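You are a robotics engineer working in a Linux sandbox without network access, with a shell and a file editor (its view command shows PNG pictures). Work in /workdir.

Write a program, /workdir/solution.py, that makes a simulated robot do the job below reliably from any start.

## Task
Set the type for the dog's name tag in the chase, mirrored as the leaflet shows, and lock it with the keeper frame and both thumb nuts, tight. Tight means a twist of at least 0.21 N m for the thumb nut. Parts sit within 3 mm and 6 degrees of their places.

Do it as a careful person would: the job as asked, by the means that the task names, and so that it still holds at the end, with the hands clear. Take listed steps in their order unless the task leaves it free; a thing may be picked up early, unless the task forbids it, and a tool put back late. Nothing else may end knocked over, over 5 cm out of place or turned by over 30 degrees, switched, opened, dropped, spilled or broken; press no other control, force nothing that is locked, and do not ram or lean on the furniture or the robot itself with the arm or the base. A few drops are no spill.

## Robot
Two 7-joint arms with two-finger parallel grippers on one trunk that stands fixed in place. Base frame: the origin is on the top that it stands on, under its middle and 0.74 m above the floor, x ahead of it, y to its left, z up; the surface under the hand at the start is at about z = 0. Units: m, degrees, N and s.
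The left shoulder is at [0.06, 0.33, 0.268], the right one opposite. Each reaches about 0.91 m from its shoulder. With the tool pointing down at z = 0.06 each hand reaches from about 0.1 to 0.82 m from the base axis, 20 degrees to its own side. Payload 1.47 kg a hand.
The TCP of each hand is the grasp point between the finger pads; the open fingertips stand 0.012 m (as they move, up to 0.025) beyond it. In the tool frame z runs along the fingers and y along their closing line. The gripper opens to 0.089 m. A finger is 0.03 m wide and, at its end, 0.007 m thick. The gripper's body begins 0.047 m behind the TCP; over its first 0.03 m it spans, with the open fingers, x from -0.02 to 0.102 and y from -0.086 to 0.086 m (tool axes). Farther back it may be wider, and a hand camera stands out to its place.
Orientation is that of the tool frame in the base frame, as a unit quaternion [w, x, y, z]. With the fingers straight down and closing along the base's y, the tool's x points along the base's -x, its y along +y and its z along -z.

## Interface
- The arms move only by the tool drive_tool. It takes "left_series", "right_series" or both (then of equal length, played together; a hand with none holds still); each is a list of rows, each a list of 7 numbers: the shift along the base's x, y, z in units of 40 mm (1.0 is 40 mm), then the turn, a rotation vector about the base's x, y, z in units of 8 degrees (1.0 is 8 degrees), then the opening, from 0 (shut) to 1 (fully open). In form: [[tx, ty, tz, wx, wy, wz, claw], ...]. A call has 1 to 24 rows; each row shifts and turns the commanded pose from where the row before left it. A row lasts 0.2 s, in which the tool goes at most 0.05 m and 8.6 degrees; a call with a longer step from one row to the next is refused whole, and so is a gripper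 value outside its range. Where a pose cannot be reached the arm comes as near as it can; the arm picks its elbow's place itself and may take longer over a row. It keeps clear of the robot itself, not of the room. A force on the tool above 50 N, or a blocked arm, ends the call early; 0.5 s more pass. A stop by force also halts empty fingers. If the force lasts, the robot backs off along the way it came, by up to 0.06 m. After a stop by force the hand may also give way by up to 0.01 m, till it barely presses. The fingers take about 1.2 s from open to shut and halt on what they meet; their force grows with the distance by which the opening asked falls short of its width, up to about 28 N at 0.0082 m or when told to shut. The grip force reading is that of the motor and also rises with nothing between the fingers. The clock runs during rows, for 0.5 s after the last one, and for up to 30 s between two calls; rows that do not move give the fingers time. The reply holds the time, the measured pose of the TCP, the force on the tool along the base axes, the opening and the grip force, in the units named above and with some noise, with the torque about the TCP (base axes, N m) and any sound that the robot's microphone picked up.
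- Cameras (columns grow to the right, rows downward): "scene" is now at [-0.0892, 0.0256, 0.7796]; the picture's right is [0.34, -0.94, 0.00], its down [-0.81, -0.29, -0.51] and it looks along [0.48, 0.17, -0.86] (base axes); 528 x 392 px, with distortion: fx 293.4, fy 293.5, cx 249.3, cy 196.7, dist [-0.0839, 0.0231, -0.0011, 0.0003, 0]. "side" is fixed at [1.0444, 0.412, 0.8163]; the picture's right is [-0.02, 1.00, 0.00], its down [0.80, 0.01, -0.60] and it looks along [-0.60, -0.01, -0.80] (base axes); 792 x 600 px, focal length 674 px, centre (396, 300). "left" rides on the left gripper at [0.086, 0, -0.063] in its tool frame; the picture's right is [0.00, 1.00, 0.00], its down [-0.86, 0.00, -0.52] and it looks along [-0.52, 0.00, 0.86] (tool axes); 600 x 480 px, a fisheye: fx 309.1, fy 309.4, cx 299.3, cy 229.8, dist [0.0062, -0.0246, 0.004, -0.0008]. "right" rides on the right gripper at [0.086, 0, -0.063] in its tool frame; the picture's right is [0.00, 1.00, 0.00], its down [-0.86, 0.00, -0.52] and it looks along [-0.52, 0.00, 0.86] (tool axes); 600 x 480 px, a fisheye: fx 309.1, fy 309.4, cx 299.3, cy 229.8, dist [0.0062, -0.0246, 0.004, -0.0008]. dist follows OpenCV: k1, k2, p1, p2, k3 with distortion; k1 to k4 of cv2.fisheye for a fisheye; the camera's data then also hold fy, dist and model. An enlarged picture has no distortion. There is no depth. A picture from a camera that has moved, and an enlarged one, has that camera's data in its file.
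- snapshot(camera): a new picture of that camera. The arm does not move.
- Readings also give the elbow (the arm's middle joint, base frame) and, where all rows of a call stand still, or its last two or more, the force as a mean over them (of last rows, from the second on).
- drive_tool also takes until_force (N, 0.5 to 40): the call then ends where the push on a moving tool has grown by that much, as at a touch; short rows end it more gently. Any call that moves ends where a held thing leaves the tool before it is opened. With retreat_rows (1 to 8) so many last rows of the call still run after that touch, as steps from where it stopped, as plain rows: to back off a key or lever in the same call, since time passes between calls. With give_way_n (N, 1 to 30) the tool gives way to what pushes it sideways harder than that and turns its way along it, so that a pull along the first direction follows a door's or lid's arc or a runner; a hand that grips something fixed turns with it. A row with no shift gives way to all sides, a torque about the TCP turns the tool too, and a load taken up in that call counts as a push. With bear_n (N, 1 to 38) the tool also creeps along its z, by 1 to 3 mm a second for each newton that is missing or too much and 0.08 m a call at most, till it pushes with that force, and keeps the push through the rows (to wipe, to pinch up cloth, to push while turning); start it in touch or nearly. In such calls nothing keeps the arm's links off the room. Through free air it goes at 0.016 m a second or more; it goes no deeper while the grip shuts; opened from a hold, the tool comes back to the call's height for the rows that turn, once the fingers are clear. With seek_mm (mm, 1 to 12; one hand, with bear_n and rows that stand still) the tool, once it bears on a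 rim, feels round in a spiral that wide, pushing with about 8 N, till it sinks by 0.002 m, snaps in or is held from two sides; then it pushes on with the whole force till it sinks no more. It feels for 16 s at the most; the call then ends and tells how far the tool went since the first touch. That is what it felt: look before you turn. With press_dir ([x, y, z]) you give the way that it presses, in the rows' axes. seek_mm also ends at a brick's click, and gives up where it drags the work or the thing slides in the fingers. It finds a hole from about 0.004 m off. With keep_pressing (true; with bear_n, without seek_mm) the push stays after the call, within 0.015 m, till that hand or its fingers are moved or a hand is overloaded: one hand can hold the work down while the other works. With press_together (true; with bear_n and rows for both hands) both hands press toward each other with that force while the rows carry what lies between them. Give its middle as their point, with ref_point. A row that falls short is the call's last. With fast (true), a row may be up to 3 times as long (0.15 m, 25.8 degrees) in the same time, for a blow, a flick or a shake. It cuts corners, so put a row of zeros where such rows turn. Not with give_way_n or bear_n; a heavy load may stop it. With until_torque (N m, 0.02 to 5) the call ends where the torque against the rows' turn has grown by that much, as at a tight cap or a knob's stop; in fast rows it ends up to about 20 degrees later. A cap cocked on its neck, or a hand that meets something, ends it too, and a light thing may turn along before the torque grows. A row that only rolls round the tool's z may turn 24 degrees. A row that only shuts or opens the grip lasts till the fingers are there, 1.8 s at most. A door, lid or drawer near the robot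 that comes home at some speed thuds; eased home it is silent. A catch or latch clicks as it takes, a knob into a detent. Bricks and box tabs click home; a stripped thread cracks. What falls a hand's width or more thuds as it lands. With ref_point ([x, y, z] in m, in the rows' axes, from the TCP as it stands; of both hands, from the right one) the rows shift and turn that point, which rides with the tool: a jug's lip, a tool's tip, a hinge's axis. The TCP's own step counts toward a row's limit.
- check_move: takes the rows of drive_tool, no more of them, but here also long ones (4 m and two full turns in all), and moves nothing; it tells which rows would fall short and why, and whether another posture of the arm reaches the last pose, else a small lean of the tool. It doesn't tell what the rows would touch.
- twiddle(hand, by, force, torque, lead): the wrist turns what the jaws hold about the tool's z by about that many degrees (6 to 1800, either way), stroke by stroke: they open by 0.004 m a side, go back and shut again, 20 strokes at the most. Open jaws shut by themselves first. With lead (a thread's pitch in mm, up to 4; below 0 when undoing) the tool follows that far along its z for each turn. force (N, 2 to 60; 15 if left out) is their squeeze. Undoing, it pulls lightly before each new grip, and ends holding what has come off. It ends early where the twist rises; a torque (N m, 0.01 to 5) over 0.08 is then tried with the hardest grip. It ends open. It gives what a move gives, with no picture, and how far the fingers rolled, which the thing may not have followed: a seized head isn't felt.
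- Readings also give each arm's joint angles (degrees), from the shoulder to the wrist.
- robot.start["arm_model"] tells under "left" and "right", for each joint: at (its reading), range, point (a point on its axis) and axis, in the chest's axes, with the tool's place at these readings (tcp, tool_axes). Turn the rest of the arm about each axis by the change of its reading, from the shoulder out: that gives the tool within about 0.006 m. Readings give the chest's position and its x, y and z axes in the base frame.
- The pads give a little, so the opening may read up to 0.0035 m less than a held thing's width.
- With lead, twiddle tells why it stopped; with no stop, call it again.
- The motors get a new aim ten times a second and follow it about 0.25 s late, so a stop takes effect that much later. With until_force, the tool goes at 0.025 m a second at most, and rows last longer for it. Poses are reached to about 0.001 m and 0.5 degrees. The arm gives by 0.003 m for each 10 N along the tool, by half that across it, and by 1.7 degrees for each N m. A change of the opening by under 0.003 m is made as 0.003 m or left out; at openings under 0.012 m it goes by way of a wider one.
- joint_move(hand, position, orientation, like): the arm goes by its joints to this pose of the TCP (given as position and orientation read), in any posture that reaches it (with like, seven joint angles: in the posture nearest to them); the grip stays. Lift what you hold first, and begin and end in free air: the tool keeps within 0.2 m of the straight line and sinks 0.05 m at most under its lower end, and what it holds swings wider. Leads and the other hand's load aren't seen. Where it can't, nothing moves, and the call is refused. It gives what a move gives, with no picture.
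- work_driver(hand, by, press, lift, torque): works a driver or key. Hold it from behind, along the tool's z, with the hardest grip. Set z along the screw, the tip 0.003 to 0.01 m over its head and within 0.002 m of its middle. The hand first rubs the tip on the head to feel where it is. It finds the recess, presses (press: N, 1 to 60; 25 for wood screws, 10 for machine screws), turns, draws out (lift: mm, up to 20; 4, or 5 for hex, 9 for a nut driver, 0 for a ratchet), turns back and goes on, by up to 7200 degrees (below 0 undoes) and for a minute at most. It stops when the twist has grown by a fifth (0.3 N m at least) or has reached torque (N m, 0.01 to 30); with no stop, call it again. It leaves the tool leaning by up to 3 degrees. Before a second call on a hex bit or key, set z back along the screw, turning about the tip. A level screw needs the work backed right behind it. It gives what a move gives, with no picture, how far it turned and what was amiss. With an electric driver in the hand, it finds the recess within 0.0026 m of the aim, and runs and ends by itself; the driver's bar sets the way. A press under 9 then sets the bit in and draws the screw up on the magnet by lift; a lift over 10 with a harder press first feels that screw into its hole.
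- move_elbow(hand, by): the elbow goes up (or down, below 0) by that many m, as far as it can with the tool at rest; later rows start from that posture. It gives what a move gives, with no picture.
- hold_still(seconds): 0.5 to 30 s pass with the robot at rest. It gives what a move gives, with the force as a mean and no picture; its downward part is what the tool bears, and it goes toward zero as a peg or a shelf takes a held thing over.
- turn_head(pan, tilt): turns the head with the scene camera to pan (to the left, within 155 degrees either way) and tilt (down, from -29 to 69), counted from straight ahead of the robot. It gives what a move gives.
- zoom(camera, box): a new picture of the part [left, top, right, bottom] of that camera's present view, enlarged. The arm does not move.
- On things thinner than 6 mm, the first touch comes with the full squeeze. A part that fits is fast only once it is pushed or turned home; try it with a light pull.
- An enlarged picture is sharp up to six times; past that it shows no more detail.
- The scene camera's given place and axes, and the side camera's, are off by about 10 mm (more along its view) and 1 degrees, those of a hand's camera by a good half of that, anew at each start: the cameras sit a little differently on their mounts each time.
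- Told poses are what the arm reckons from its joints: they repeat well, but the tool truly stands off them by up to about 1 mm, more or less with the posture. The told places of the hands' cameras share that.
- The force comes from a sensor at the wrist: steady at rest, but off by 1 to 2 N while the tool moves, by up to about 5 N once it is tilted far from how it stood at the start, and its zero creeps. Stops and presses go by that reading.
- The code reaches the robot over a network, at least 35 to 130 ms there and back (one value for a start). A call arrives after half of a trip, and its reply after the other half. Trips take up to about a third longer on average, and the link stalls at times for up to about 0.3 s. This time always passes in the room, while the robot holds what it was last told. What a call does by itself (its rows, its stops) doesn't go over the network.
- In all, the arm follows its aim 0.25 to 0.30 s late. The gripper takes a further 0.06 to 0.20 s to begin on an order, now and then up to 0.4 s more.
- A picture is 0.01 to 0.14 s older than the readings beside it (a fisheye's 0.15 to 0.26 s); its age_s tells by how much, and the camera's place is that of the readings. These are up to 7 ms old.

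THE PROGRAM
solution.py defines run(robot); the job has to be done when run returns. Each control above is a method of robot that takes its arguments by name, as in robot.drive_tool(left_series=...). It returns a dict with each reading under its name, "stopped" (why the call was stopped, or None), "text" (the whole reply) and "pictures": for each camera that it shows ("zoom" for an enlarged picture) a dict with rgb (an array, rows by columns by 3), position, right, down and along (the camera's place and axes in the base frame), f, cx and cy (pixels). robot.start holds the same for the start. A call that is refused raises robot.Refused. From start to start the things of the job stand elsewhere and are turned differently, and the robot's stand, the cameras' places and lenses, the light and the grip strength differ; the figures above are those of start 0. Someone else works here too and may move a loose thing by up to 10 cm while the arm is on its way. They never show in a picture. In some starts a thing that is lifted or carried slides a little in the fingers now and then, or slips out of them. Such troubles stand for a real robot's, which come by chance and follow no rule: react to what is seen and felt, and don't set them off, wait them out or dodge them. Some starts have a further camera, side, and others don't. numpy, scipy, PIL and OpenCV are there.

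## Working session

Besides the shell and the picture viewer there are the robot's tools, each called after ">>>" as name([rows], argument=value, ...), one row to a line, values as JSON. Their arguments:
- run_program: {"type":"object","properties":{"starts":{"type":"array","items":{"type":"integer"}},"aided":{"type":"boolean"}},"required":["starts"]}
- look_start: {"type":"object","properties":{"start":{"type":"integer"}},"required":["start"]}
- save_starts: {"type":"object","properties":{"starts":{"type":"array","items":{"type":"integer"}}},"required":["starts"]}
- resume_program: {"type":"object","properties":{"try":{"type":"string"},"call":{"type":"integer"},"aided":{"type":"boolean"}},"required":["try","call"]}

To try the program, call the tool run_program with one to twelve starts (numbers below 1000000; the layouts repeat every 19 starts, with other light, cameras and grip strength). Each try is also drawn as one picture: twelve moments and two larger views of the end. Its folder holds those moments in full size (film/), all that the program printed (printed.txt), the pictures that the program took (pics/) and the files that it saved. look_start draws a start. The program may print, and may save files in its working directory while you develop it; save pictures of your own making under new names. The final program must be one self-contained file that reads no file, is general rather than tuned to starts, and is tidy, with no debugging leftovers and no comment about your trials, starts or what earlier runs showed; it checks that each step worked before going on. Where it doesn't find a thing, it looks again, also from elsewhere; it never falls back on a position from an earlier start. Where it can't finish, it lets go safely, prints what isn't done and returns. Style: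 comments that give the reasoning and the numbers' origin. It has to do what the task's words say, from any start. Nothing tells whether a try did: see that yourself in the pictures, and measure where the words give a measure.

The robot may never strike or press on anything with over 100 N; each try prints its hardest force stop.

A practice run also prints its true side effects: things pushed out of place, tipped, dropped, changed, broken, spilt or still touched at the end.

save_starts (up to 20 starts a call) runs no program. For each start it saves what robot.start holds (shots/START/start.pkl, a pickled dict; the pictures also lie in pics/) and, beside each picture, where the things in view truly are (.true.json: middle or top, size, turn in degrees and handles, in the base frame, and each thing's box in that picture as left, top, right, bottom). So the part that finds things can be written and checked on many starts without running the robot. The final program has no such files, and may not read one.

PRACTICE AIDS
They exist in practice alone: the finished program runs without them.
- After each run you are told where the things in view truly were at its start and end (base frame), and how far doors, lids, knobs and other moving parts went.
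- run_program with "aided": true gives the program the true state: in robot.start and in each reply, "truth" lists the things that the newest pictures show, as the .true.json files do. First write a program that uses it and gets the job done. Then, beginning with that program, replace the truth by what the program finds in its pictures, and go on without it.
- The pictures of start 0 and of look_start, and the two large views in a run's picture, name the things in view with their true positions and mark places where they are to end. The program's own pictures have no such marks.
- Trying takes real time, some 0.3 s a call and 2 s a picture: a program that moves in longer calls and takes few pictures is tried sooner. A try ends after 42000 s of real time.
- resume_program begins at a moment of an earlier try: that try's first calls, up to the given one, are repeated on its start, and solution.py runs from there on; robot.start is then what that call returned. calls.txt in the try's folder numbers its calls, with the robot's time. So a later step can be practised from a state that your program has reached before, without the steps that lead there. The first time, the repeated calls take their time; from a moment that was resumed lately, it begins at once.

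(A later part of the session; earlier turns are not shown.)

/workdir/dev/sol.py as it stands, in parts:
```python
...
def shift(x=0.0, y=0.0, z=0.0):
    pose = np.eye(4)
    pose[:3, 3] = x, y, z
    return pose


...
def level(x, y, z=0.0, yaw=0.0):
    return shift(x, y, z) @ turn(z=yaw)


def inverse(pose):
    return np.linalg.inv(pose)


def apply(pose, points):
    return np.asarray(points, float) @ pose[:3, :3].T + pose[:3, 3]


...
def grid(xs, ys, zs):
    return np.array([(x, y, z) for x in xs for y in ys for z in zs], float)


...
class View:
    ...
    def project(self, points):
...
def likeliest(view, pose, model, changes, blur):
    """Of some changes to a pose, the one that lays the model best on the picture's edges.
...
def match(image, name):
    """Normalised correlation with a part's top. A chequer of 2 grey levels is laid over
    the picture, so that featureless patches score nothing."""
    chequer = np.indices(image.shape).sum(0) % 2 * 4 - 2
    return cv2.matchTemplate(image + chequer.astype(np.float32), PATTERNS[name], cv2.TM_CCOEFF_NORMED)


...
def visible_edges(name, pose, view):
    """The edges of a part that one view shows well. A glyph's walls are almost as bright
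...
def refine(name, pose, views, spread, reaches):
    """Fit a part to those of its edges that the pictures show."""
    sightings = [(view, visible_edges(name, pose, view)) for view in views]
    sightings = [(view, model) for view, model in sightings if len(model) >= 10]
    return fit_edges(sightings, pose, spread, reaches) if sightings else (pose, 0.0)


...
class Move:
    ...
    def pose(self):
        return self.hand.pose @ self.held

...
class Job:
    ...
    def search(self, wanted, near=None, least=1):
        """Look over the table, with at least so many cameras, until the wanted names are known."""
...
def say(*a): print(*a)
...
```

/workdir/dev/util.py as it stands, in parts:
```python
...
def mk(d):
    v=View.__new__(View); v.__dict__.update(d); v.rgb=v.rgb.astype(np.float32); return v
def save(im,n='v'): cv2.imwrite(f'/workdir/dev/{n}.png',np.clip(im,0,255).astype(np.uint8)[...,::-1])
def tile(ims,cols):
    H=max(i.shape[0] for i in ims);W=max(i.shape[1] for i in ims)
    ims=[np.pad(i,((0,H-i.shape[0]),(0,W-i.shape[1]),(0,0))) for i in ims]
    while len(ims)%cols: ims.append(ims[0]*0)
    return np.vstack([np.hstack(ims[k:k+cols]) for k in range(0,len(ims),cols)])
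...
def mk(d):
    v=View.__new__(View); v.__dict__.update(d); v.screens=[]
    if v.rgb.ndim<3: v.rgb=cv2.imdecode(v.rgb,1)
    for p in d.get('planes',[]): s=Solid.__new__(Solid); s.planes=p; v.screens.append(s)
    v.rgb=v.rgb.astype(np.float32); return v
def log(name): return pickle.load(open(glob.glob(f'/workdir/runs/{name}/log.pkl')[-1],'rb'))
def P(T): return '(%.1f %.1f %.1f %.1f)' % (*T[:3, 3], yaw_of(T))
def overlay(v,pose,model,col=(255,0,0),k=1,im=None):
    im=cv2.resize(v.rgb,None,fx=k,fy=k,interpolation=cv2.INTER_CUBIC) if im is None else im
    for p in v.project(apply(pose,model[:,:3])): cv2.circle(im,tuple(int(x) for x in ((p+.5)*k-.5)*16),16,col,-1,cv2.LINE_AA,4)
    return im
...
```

View /workdir/dev/v.png

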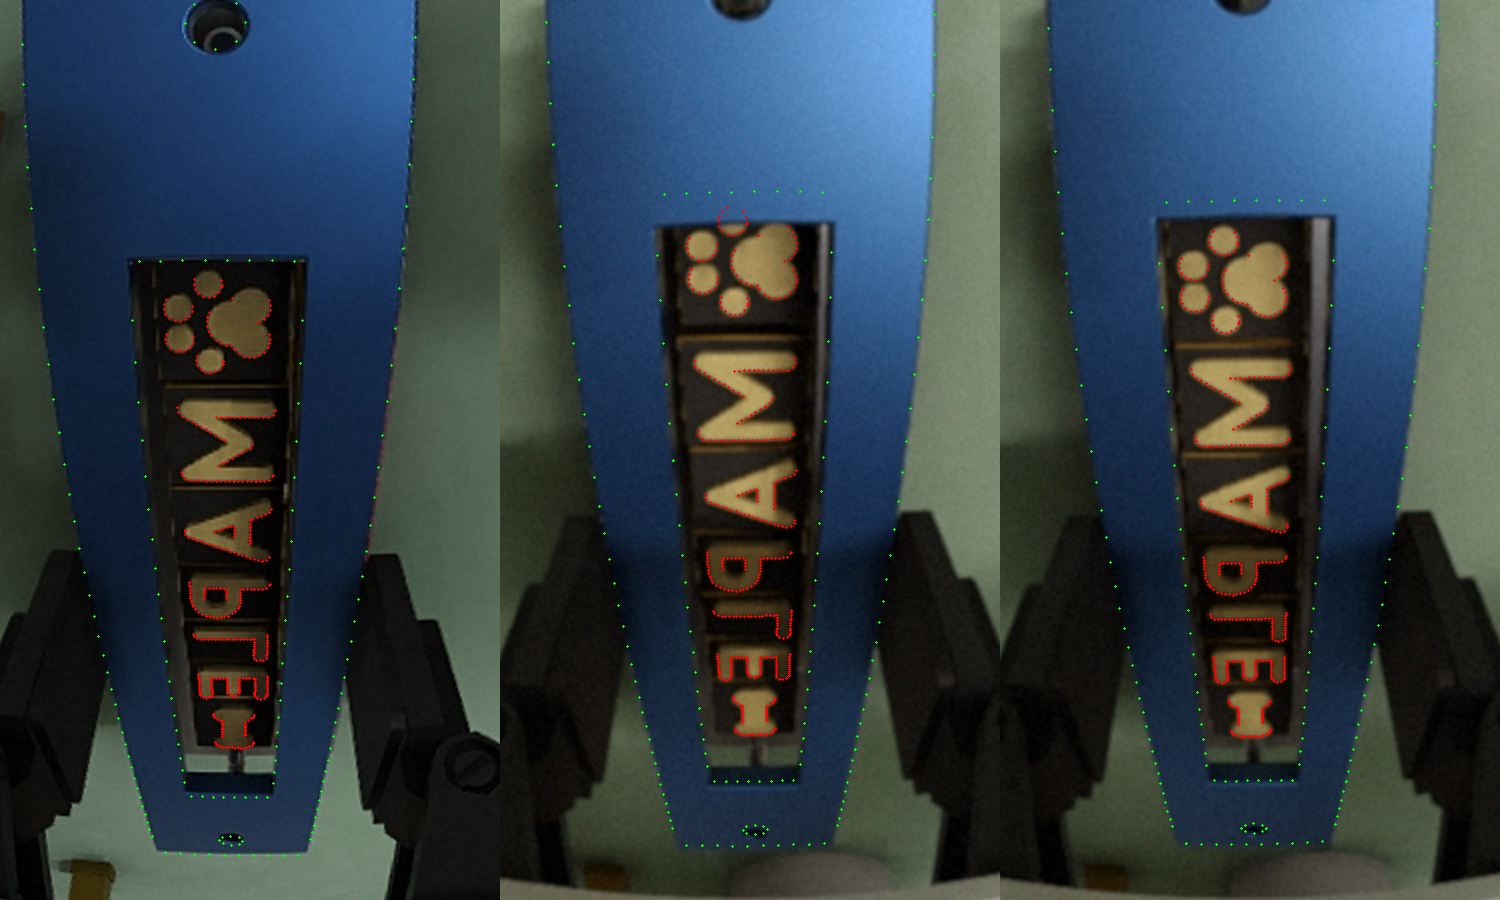

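```bash
cd /workdir/dev && cat > keep3.py <<'E'
from util import *
L=log('053_start96'); ims=[]
for i in range(96,103): print(i,L[i][0],P(L[i][2]))
for i,g in ((99,level(249.1,28.7,.2,-104.6)),(100,level(248.1,27.5,.6,-104.6)),(101,level(248.1,27.5,.6,-104.6))):
    v=mk(L[i][1]); m=visible_edges('keeper',g,v)
    for d in (-4,-3,-2,-1,0,1,2):
        p,s=refine('keeper',g@shift(d),[v],[2,2,2,0,0,2],[1.6,.8,.5]); print(i,d,P(inverse(g)@p),round(s,3))
    ims.append(overlay(v,g,m,(0,255,0),k=2)[:900,300:900])
save(tile(ims,3))
E
python3 keep3.py; grep -n -B12 "keeper left.*True" ../runs/053_start96/say.txt | head -16 | cut -c1-140
```

```text
96 look/close_look/grip_exactly (526.0 -348.3 36.5 142.7)
97 look/close_look/grip_exactly (526.8 -348.1 37.3 142.9)
98 look/look_round/line_up (249.3 31.0 154.8 -105.0)
99 look/close_look/look_round (249.3 31.0 154.8 -105.0)
100 look/close_look/grip_exactly (248.7 29.0 24.8 -104.4)
101 look/close_look/grip_exactly (248.1 27.0 24.8 -105.0)
102 look/close_look/check_hold (281.1 -170.8 107.6 -45.5)
99 -4 (-4.5 -0.1 1.9 0.0) 0.78
99 -3 (-4.5 -0.1 1.9 0.0) 0.78
99 -2 (0.0 -0.0 -0.1 -0.0) 0.988
99 -1 (0.0 -0.0 -0.1 -0.0) 0.988
99 0 (-0.1 -0.0 -0.2 -0.0) 1.0
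99 1 (-0.3 -0.0 -0.5 -0.0) 1.0
99 2 (2.0 -0.0 1.7 0.0) 0.903
100 -4 (-3.1 0.0 -0.1 0.1) 0.934
100 -3 (-3.1 0.0 -0.1 0.1) 0.934
100 -2 (-3.1 0.0 -0.1 0.1) 0.934
100 -1 (-1.7 0.0 -0.0 0.0) 0.885
100 0 (-0.2 0.0 -0.0 0.0) 0.893
100 1 (0.2 0.0 -0.0 0.1) 0.91
100 2 (2.9 0.0 0.1 0.0) 0.877
101 -4 (-3.0 0.2 -0.0 -0.1) 0.921
101 -3 (-3.0 0.2 -0.0 -0.1) 0.938
101 -2 (-3.0 0.2 -0.0 -0.1) 0.938
101 -1 (0.4 0.2 -0.1 -0.1) 0.858
101 0 (0.4 0.1 -0.1 -0.1) 0.861
101 1 (1.3 0.2 0.0 -0.1) 0.876
101 2 (2.8 0.2 0.0 -0.1) 0.929
143-[383 419s L94]   set paw (1.2 -0.3 0.0 -0.2) 1.0
144-[383 419s L94] ADV 7  
145-[384 423s L94]   route 25 1
146-[386 426s L94]   route 25 1
147-[391 431s L96] keeper right [ 0.    0.   24.59  0.   -0.   -1.   50.  ] 0 False (249.2 30.7 0.0 75.0) [0. 0. 1.]
148-[393 441s L97]   at grasp (525.6 -348.0 11.7 142.9) (526.7 -348.1 12.5 142.7) 0.87
149-[396 444s L98]   gripped 49.9 (0.3 0.0 -0.2 -0.2) 0.91
150-[397 446s L98]   route 25 2
151-[402 459s L98]   down True [0.24 0.69 0.61] [-0.1 -0.3 -0.4]
152-[404 462s L98] ADV 7  
153-[405 463s L98]   route 25 2
154-[407 467s L98]   route 25 1
155:[412 470s L100] keeper left [ 0.    0.   24.59  0.   -0.   -1.   50.  ] 26 True (249.3 -202.7 21.7 -45.0) [0. 0. 1.]
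--
184-[457 520s L118]   route 25 2
185-[462 530s L118]   down True [ 0.43 -0.08  0.27] [-0.2  0.3  0.7]
```

View /workdir/dev/v.png

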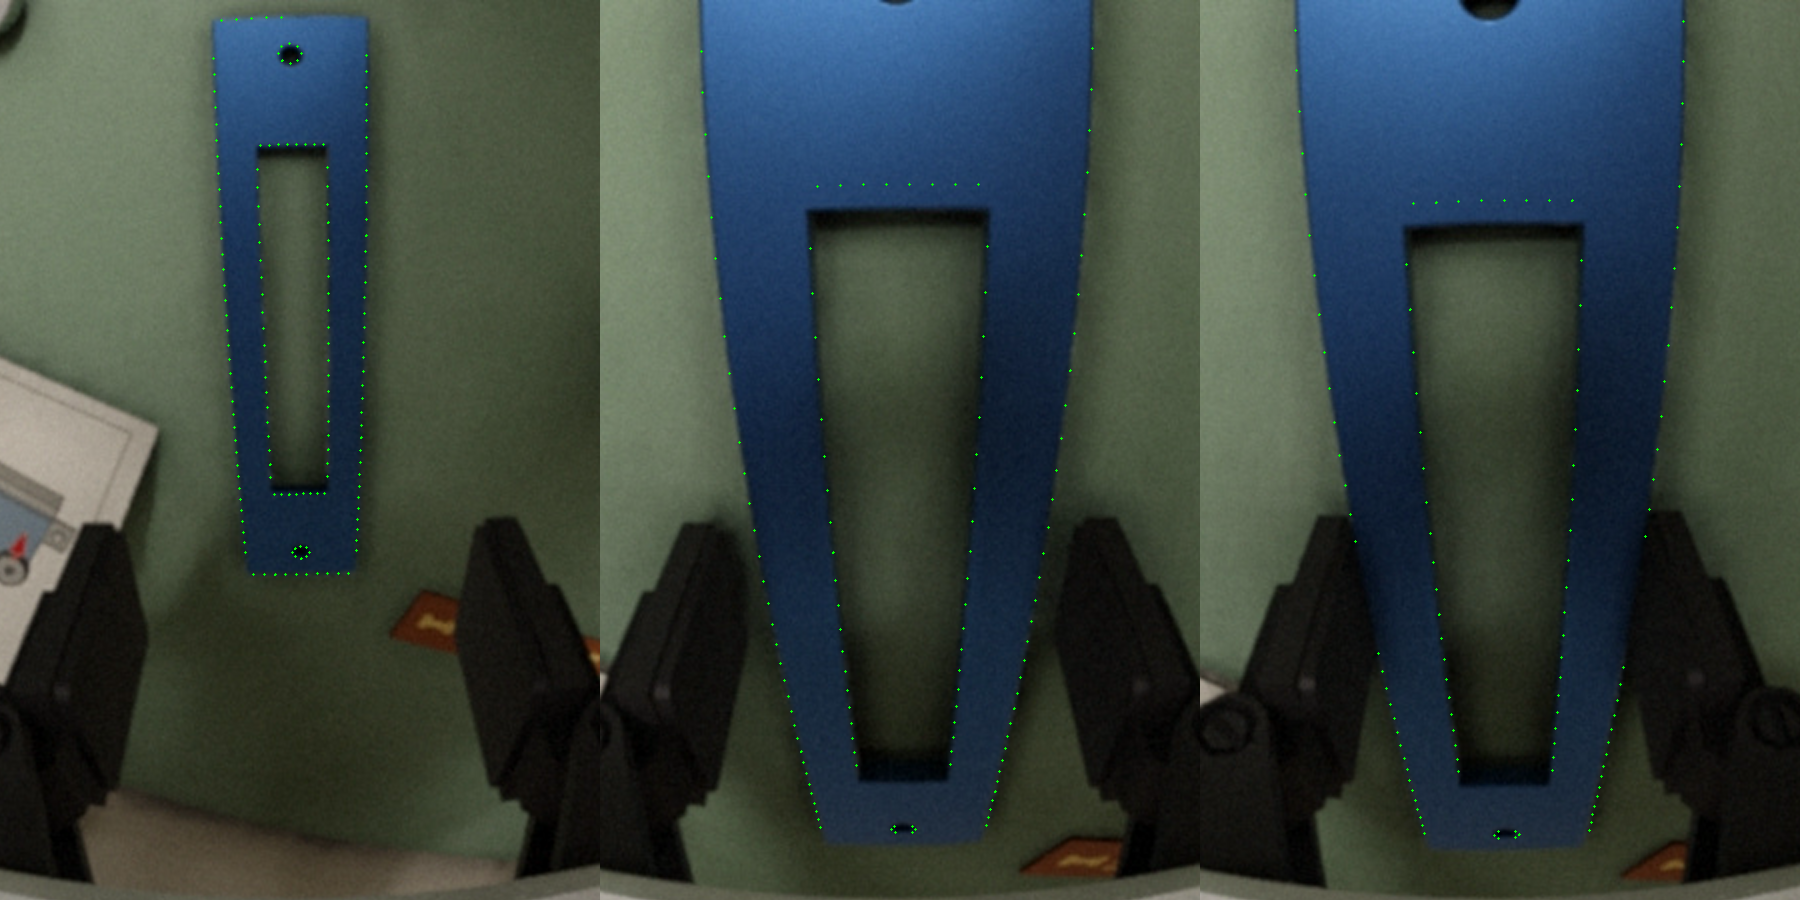

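```bash
cd /workdir/dev && cat > keep4.py <<'E'
from util import *
import re
def align(pose,v):
    return likeliest(v,pose,visible_edges('keeper',pose,v),[shift(x,0,z) for x,_,z in grid(np.arange(-6,6.1,.4),[0],ZS)],.3)
def fit(g,v,search):
    if search: g=align(g,v)
    p,_=refine('keeper',g,[v],[2,2,2,0,0,2],[1.6,.8,.5]); return refine('keeper',p,[v],[1,1,0,0,0,2],[.8,.5])
ZS=[0]
for d in sorted(glob.glob('/workdir/runs/04[2357]_start*')+glob.glob('/workdir/runs/053*')):
    L=None; on=False
    for l in open(d+'/say.txt'):
        m=re.match(r'\[(\d+) \S+ L(\d+)\] +(.*)',l)
        if not m: continue
        n,t=int(m.group(2)),m.group(3)
        if re.match(r'keeper (left|right)',t): on=True; fin='True' in t; off=t.split('[')[1].split()[0]
        elif t.startswith('ADV'): on=False
        elif on and t.startswith('at grasp'):
            L=L or log(d.split('/')[-1]); v=mk(L[n-1][1]); g=level(*map(float,re.search(r'\(([^)]*)\)',t).group(1).split()))
            old,s0=fit(g,v,0); r=[fit(g@shift(k),v,1) for k in (0,-2.5,2.5)]
            xs=[(inverse(g)@p)[0,3] for p,s in r]; x0=(inverse(g)@old)[0,3]
            print(d[-11:],'F' if fin else '-',off,'old %.1f %.2f'%(x0,s0),'new',np.round(xs,1),'%.2f'%r[0][1],'<<<' if abs(x0-xs[0])>.5 else '','??' if np.ptp(xs)>.5 else '')
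E
python3 keep4.py
```

```text
042_start41 F 0. old -1.0 0.82 new [-1. -1. -1.] 0.81  
042_start42 - -51.35 old 0.4 0.93 new [0.3 0.4 0.3] 0.93  
042_start42 F 0. old -1.3 0.92 new [-1.3 -1.3 -1.3] 0.93  
042_start43 - 0. old -1.6 0.90 new [-1.6 -1.6 -1.6] 0.90  
042_start43 F 0. old -5.2 0.28 new [ -5.2  -9.  -12.3] 0.27  ??
042_start43 F 0. old -1.4 0.97 new [-1.4 -1.4 -1.4] 0.96  
042_start44 F 0. old -0.3 0.90 new [-0.3 -0.3 -0.3] 0.90  
042_start45 F 0. old 0.1 0.94 new [0.1 0.1 0.1] 0.94  
042_start46 F 0. old 0.2 0.89 new [0.2 0.2 0.2] 0.89  
042_start47 F 0. old -0.5 0.91 new [-0.5 -0.5 -0.5] 0.91  
042_start48 F 0. old -0.9 0.86 new [-0.9 -0.9 -0.9] 0.86  
042_start48 F 0. old -0.1 0.89 new [-0.1 -0.1 -0.1] 0.89  
042_start48 - 25. old -0.9 0.89 new [-0.9 -0.9 -0.9] 0.89  
042_start48 F 0. old -1.5 0.96 new [-1.5 -1.5 -1.5] 0.96  
042_start48 F 0. old 0.2 0.90 new [-0.5 -0.5 -0.5] 0.90 <<< 
043_start48 F 0. old -0.8 0.90 new [-0.8 -0.8 -0.8] 0.90  
043_start49 F 0. old -0.7 0.89 new [-0.7 -0.7 -0.7] 0.89  
043_start50 F 0. old -1.1 0.87 new [-1.1 -1.1 -1.1] 0.87  
043_start51 F 0. old -0.8 0.91 new [-0.8 -0.8 -0.8] 0.91  
043_start52 - -26.35 old -0.9 0.90 new [-0.9 -0.9 -0.9] 0.90  
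043_start52 F 0. old -1.5 0.92 new [-1.4 -1.4 -1.4] 0.93  
043_start53 F 0. old -1.0 0.84 new [-1. -1. -1.] 0.84  
043_start54 - 0. old -0.7 0.90 new [-0.7 -0.7 -0.7] 0.90  
043_start54 F 0. old -0.2 0.98 new [-0.9 -0.9 -0.9] 0.98 <<< 
043_start55 F 0. old -0.8 0.90 new [-0.8 -0.8 -0.8] 0.90  
045_start56 F 0. old -0.3 0.94 new [-0.3 -0.3 -0.3] 0.94  
045_start56 F 0. old -1.0 0.86 new [-2.1 -1.  -1. ] 0.85 <<< ??
045_start57 F 0. old 0.2 0.87 new [-1.7 -1.7 -1.7] 0.94 <<< 
045_start58 - 0. old -1.4 0.83 new [-1.4 -1.4 -1.4] 0.83  
045_start58 F 0. old -1.1 0.94 new [-1.1 -1.1 -1.1] 0.94  
045_start59 F 0. old -0.9 0.95 new [-0.9 -0.9 -0.9] 0.95  
045_start60 - -50. old 0.9 0.91 new [0.9 0.9 0.8] 0.91  
045_start60 F 0. old -1.2 0.91 new [-1.2 -1.2 -1.2] 0.91  
045_start61 - -51.35 old -0.1 0.99 new [-0.1 -0.1 -0.1] 0.99  
045_start61 F 0. old -0.7 0.87 new [-0.7 -0.7 -0.7] 0.87  
045_start62 - 0. old -1.1 0.84 new [-1.1 -1.1 -1.1] 0.84  
045_start62 F 0. old -0.8 0.93 new [-0.8 -0.8 -0.8] 0.93  
045_start64 F 0. old -0.9 0.90 new [-0.9 -0.9 -0.9] 0.90  
045_start65 F 0. old -0.0 0.83 new [-1.7 -1.7 -1.7] 0.88 <<< 
045_start66 F 0. old -0.3 0.94 new [-0.3 -0.3 -0.3] 0.94  
045_start67 F 0. old -0.5 0.89 new [-0.5 -0.5 -0.5] 0.89  
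047_start68 F 0. old -0.7 0.91 new [-0.7 -0.7 -0.7] 0.91  
047_start69 F 0. old -0.9 0.84 new [-0.9 -0.9 -0.9] 0.84  
047_start70 F 0. old -0.5 0.84 new [-0.5 -0.5 -0.5] 0.84  
047_start71 - -2.96 old 0.5 0.91 new [0.5 0.5 0.5] 0.91  
047_start71 F 0. old -0.3 0.32 new [ 2.4 -2.9  2.5] 0.30 <<< ??
047_start71 F 0. old -0.4 0.88 new [-0.4 -0.4 -0.4] 0.88  
047_start72 F 0. old -0.5 0.81 new [-0.5 -0.5 -0.5] 0.81  
047_start73 - 0. old -0.6 0.96 new [-0.6 -0.6 -0.6] 0.95  
047_start73 F 0. old -0.7 0.96 new [-0.7 -0.7 -0.7] 0.96  
047_start74 F 0. old -0.6 0.91 new [-0.6 -0.6 -0.6] 0.91  
047_start75 F 0. old -0.0 0.93 new [-0. -0. -0.] 0.93  
047_start76 F 0. old -0.6 0.93 new [-0.6 -0.6 -0.6] 0.93  
047_start77 - 0. old -0.6 0.85 new [-0.6 -0.6 -0.6] 0.85  
047_start77 F 0. old -0.5 0.90 new [-0.5 -0.5 -0.5] 0.90  
047_start77 - 40. old -0.2 0.91 new [-0.2 -0.2 -0.2] 0.91  
047_start77 F 0. old -1.5 0.96 new [-1.5 -1.5 -1.5] 0.96  
047_start78 F 0. old -0.3 0.91 new [-0.3 -0.3 -0.3] 0.91  
047_start79 - -50. old 0.5 0.89 new [0.6 0.6 0.5] 0.89  
047_start79 F 0. old -0.5 0.92 new [-0.5 -0.5 -0.5] 0.92  
053_start91 F 0. old -1.0 0.87 new [-1. -1. -1.] 0.88  
053_start96 - 0. old -0.9 0.85 new [-0.9 -0.9 -0.9] 0.86  
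053_start96 F 0. old 1.6 0.91 new [-1.7 -1.7 -1.7] 0.93 <<< 
053_start96 F 0. old 0.9 0.89 new [-1.4 -1.4 -1.4] 0.95 <<< 
```

```bash
cd /workdir/dev && cat > keep5.py <<'E'
from util import *
import re
ims=[]
for d,k,xs in (('045_start56',1,(-1,-2.1)),('043_start54',1,(-.2,-.9)),('042_start48',4,(.2,-.5)),('045_start65',0,(0,-1.7))):
    L=log(d); on=False; c=[]
    for l in open(f'/workdir/runs/{d}/say.txt'):
        m=re.match(r'\[(\d+) \S+ L(\d+)\] +(.*)',l)
        if not m: continue
        n,t=int(m.group(2)),m.group(3)
        if re.match(r'keeper (left|right)',t): on=True
        elif t.startswith('ADV'): on=False
        elif on and t.startswith('at grasp'): c.append((n,t))
    n,t=c[k]; v=mk(L[n-1][1]); g=level(*map(float,re.search(r'\(([^)]*)\)',t).group(1).split())); im=None
    p,_=refine('keeper',g,[v],[2,2,2,0,0,2],[1.6,.8,.5]); e=inverse(g)@p
    for x,col in zip(xs,((255,0,0),(0,255,0))):
        q=p@shift(x-e[0,3]); im=overlay(v,q,visible_edges('keeper',q,v),col,k=4,im=im)
    c=(v.project(apply(p,[[68 if apply(inverse(p),v.pose[:3,3])[0]>0 else -68,0,8]]))[0]*4).astype(int)
    ims.append(im[max(c[1]-120,0):c[1]+120,c[0]-250:c[0]+250]*1.5)
save(tile(ims,2))
E
python3 keep5.py
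```

```text
(no output)
```

View /workdir/dev/v.png

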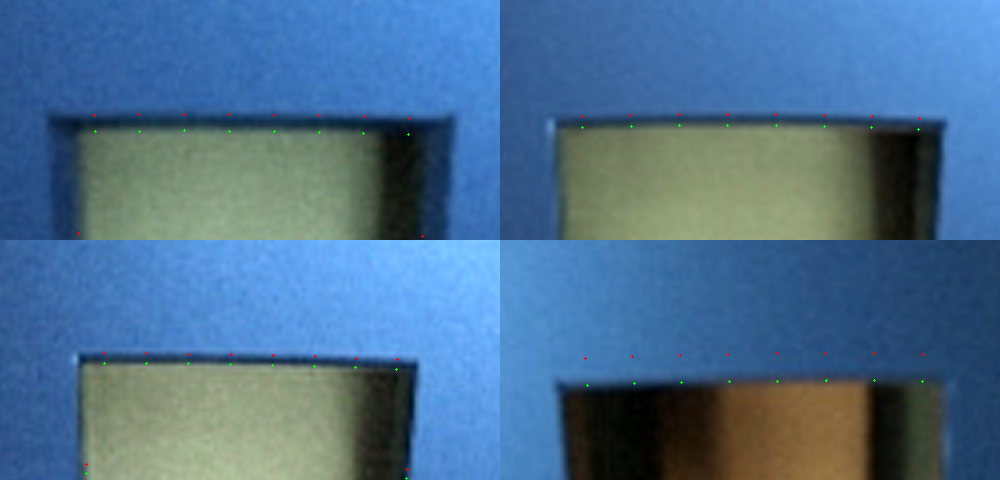

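```bash
cd /workdir && cat dev/keep4.py && grep -n "def grip_exactly" -A48 src/f_task.py && grep -n "def likeliest" -A32 src/c_vision.py
```

```text
from util import *
import re
def align(pose,v):
    return likeliest(v,pose,visible_edges('keeper',pose,v),[shift(x,0,z) for x,_,z in grid(np.arange(-6,6.1,.4),[0],ZS)],.3)
def fit(g,v,search):
    if search: g=align(g,v)
    p,_=refine('keeper',g,[v],[2,2,2,0,0,2],[1.6,.8,.5]); return refine('keeper',p,[v],[1,1,0,0,0,2],[.8,.5])
ZS=[0]
for d in sorted(glob.glob('/workdir/runs/04[2357]_start*')+glob.glob('/workdir/runs/053*')):
    L=None; on=False
    for l in open(d+'/say.txt'):
        m=re.match(r'\[(\d+) \S+ L(\d+)\] +(.*)',l)
        if not m: continue
        n,t=int(m.group(2)),m.group(3)
        if re.match(r'keeper (left|right)',t): on=True; fin='True' in t; off=t.split('[')[1].split()[0]
        elif t.startswith('ADV'): on=False
        elif on and t.startswith('at grasp'):
            L=L or log(d.split('/')[-1]); v=mk(L[n-1][1]); g=level(*map(float,re.search(r'\(([^)]*)\)',t).group(1).split()))
            old,s0=fit(g,v,0); r=[fit(g@shift(k),v,1) for k in (0,-2.5,2.5)]
            xs=[(inverse(g)@p)[0,3] for p,s in r]; x0=(inverse(g)@old)[0,3]
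            print(d[-11:],'F' if fin else '-',off,'old %.1f %.2f'%(x0,s0),'new',np.round(xs,1),'%.2f'%r[0][1],'<<<' if abs(x0-xs[0])>.5 else '','??' if np.ptp(xs)>.5 else '')
360:    def grip_exactly(self, move, first_view):
361-        """Centre the fingers on a standing part and shut them."""
362-        hand, grasp, name = move.hand, move.grasp, move.name
363-        # Two views from different heights tell how high a small part is by the arm's reckoning.
364-        spin, view = 2 * (name != 'nut'), self.bench.close_look(hand, name, move.source)
365-        views = [view] if name == 'keeper' else [first_view, view]
366-        pose, _ = refine(name, move.source, views, [2, 2, 2, 0, 0, spin], [1.6, 0.8, 0.5])
367-        pose, share = refine(name, pose, [view], [1, 1, 0, 0, 0, spin], [0.8, 0.5])
368-        say('  at grasp', P(move.source), P(pose), round(share, 2))
369-        if share < 0.6:
370-            raise self.bench.miss(name, move.source)
371-        hand.move(pose @ grasp.tool, speed=20)
372-        hand.grip(0)
373-        view = self.bench.close_look(hand, name, pose)
374-        pose, share = refine(name, pose, [view], [1, 1, 0, 0, 0, spin], [1.2, 0.8, 0.5])
375-        say('  gripped', hand.opening, P(grasp.tool @ inverse(hand.pose) @ pose), round(share, 2))
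376-        if abs(hand.opening - grasp.width + 1.5) > 3.5 or share < 0.5:
377-            raise Trouble(f'the {name} was not gripped squarely')
378-        move.held = inverse(hand.pose) @ pose
379-
380-    def pick(self, part, move, first_view):
381-        """Take a part from its hover and lift it. Without a view from there, it is taken
382-        where it was located, which is good enough for moving it to a better spot."""
383-        hand, name = move.hand, move.name
384-        self.bench.loose.remove(part)
385-        hand.grip(move.grasp.opening)
386-        way = approach(move.source @ move.grasp.tool, pick_rise(name))
387-        if not hand.move(*way, until_force=5):
388-            self.planner.barred.append((hand, way[-1]))
389-            raise Trouble(f'the fingers met something on their way to the {name}')
390-        if first_view is not None:
391-            self.grip_exactly(move, first_view)
392-        else:
393-            hand.grip(0)
394-            move.held = inverse(move.grasp.tool)
395-            say('  gripped', hand.opening, move.grasp.width)
396-        if not hand.move(shift(z=12) @ hand.pose, approach(hand.pose)[0], speed=80):
397-            raise Trouble(hand.stopped)
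398-        if not move.is_gripped:
399-            raise Trouble(f'the {name} did not come up with the fingers')
400-
401-    def check_hold(self, move):
402-        """Follow the part if it has slid in the fingers. True if it has not."""
403-        hand, name, pose = move.hand, move.name, move.pose
404-        if not move.is_gripped:
405-            raise Trouble(f'the {name} slipped out of the fingers')
406-        seen, share = track(name, pose, self.bench.close_look(hand, name, pose, 8))
407-        say('  tracked', np.r_[step_between(np.eye(4), inverse(pose) @ seen)], round(share, 2))
408-        if share < 0.55:
```

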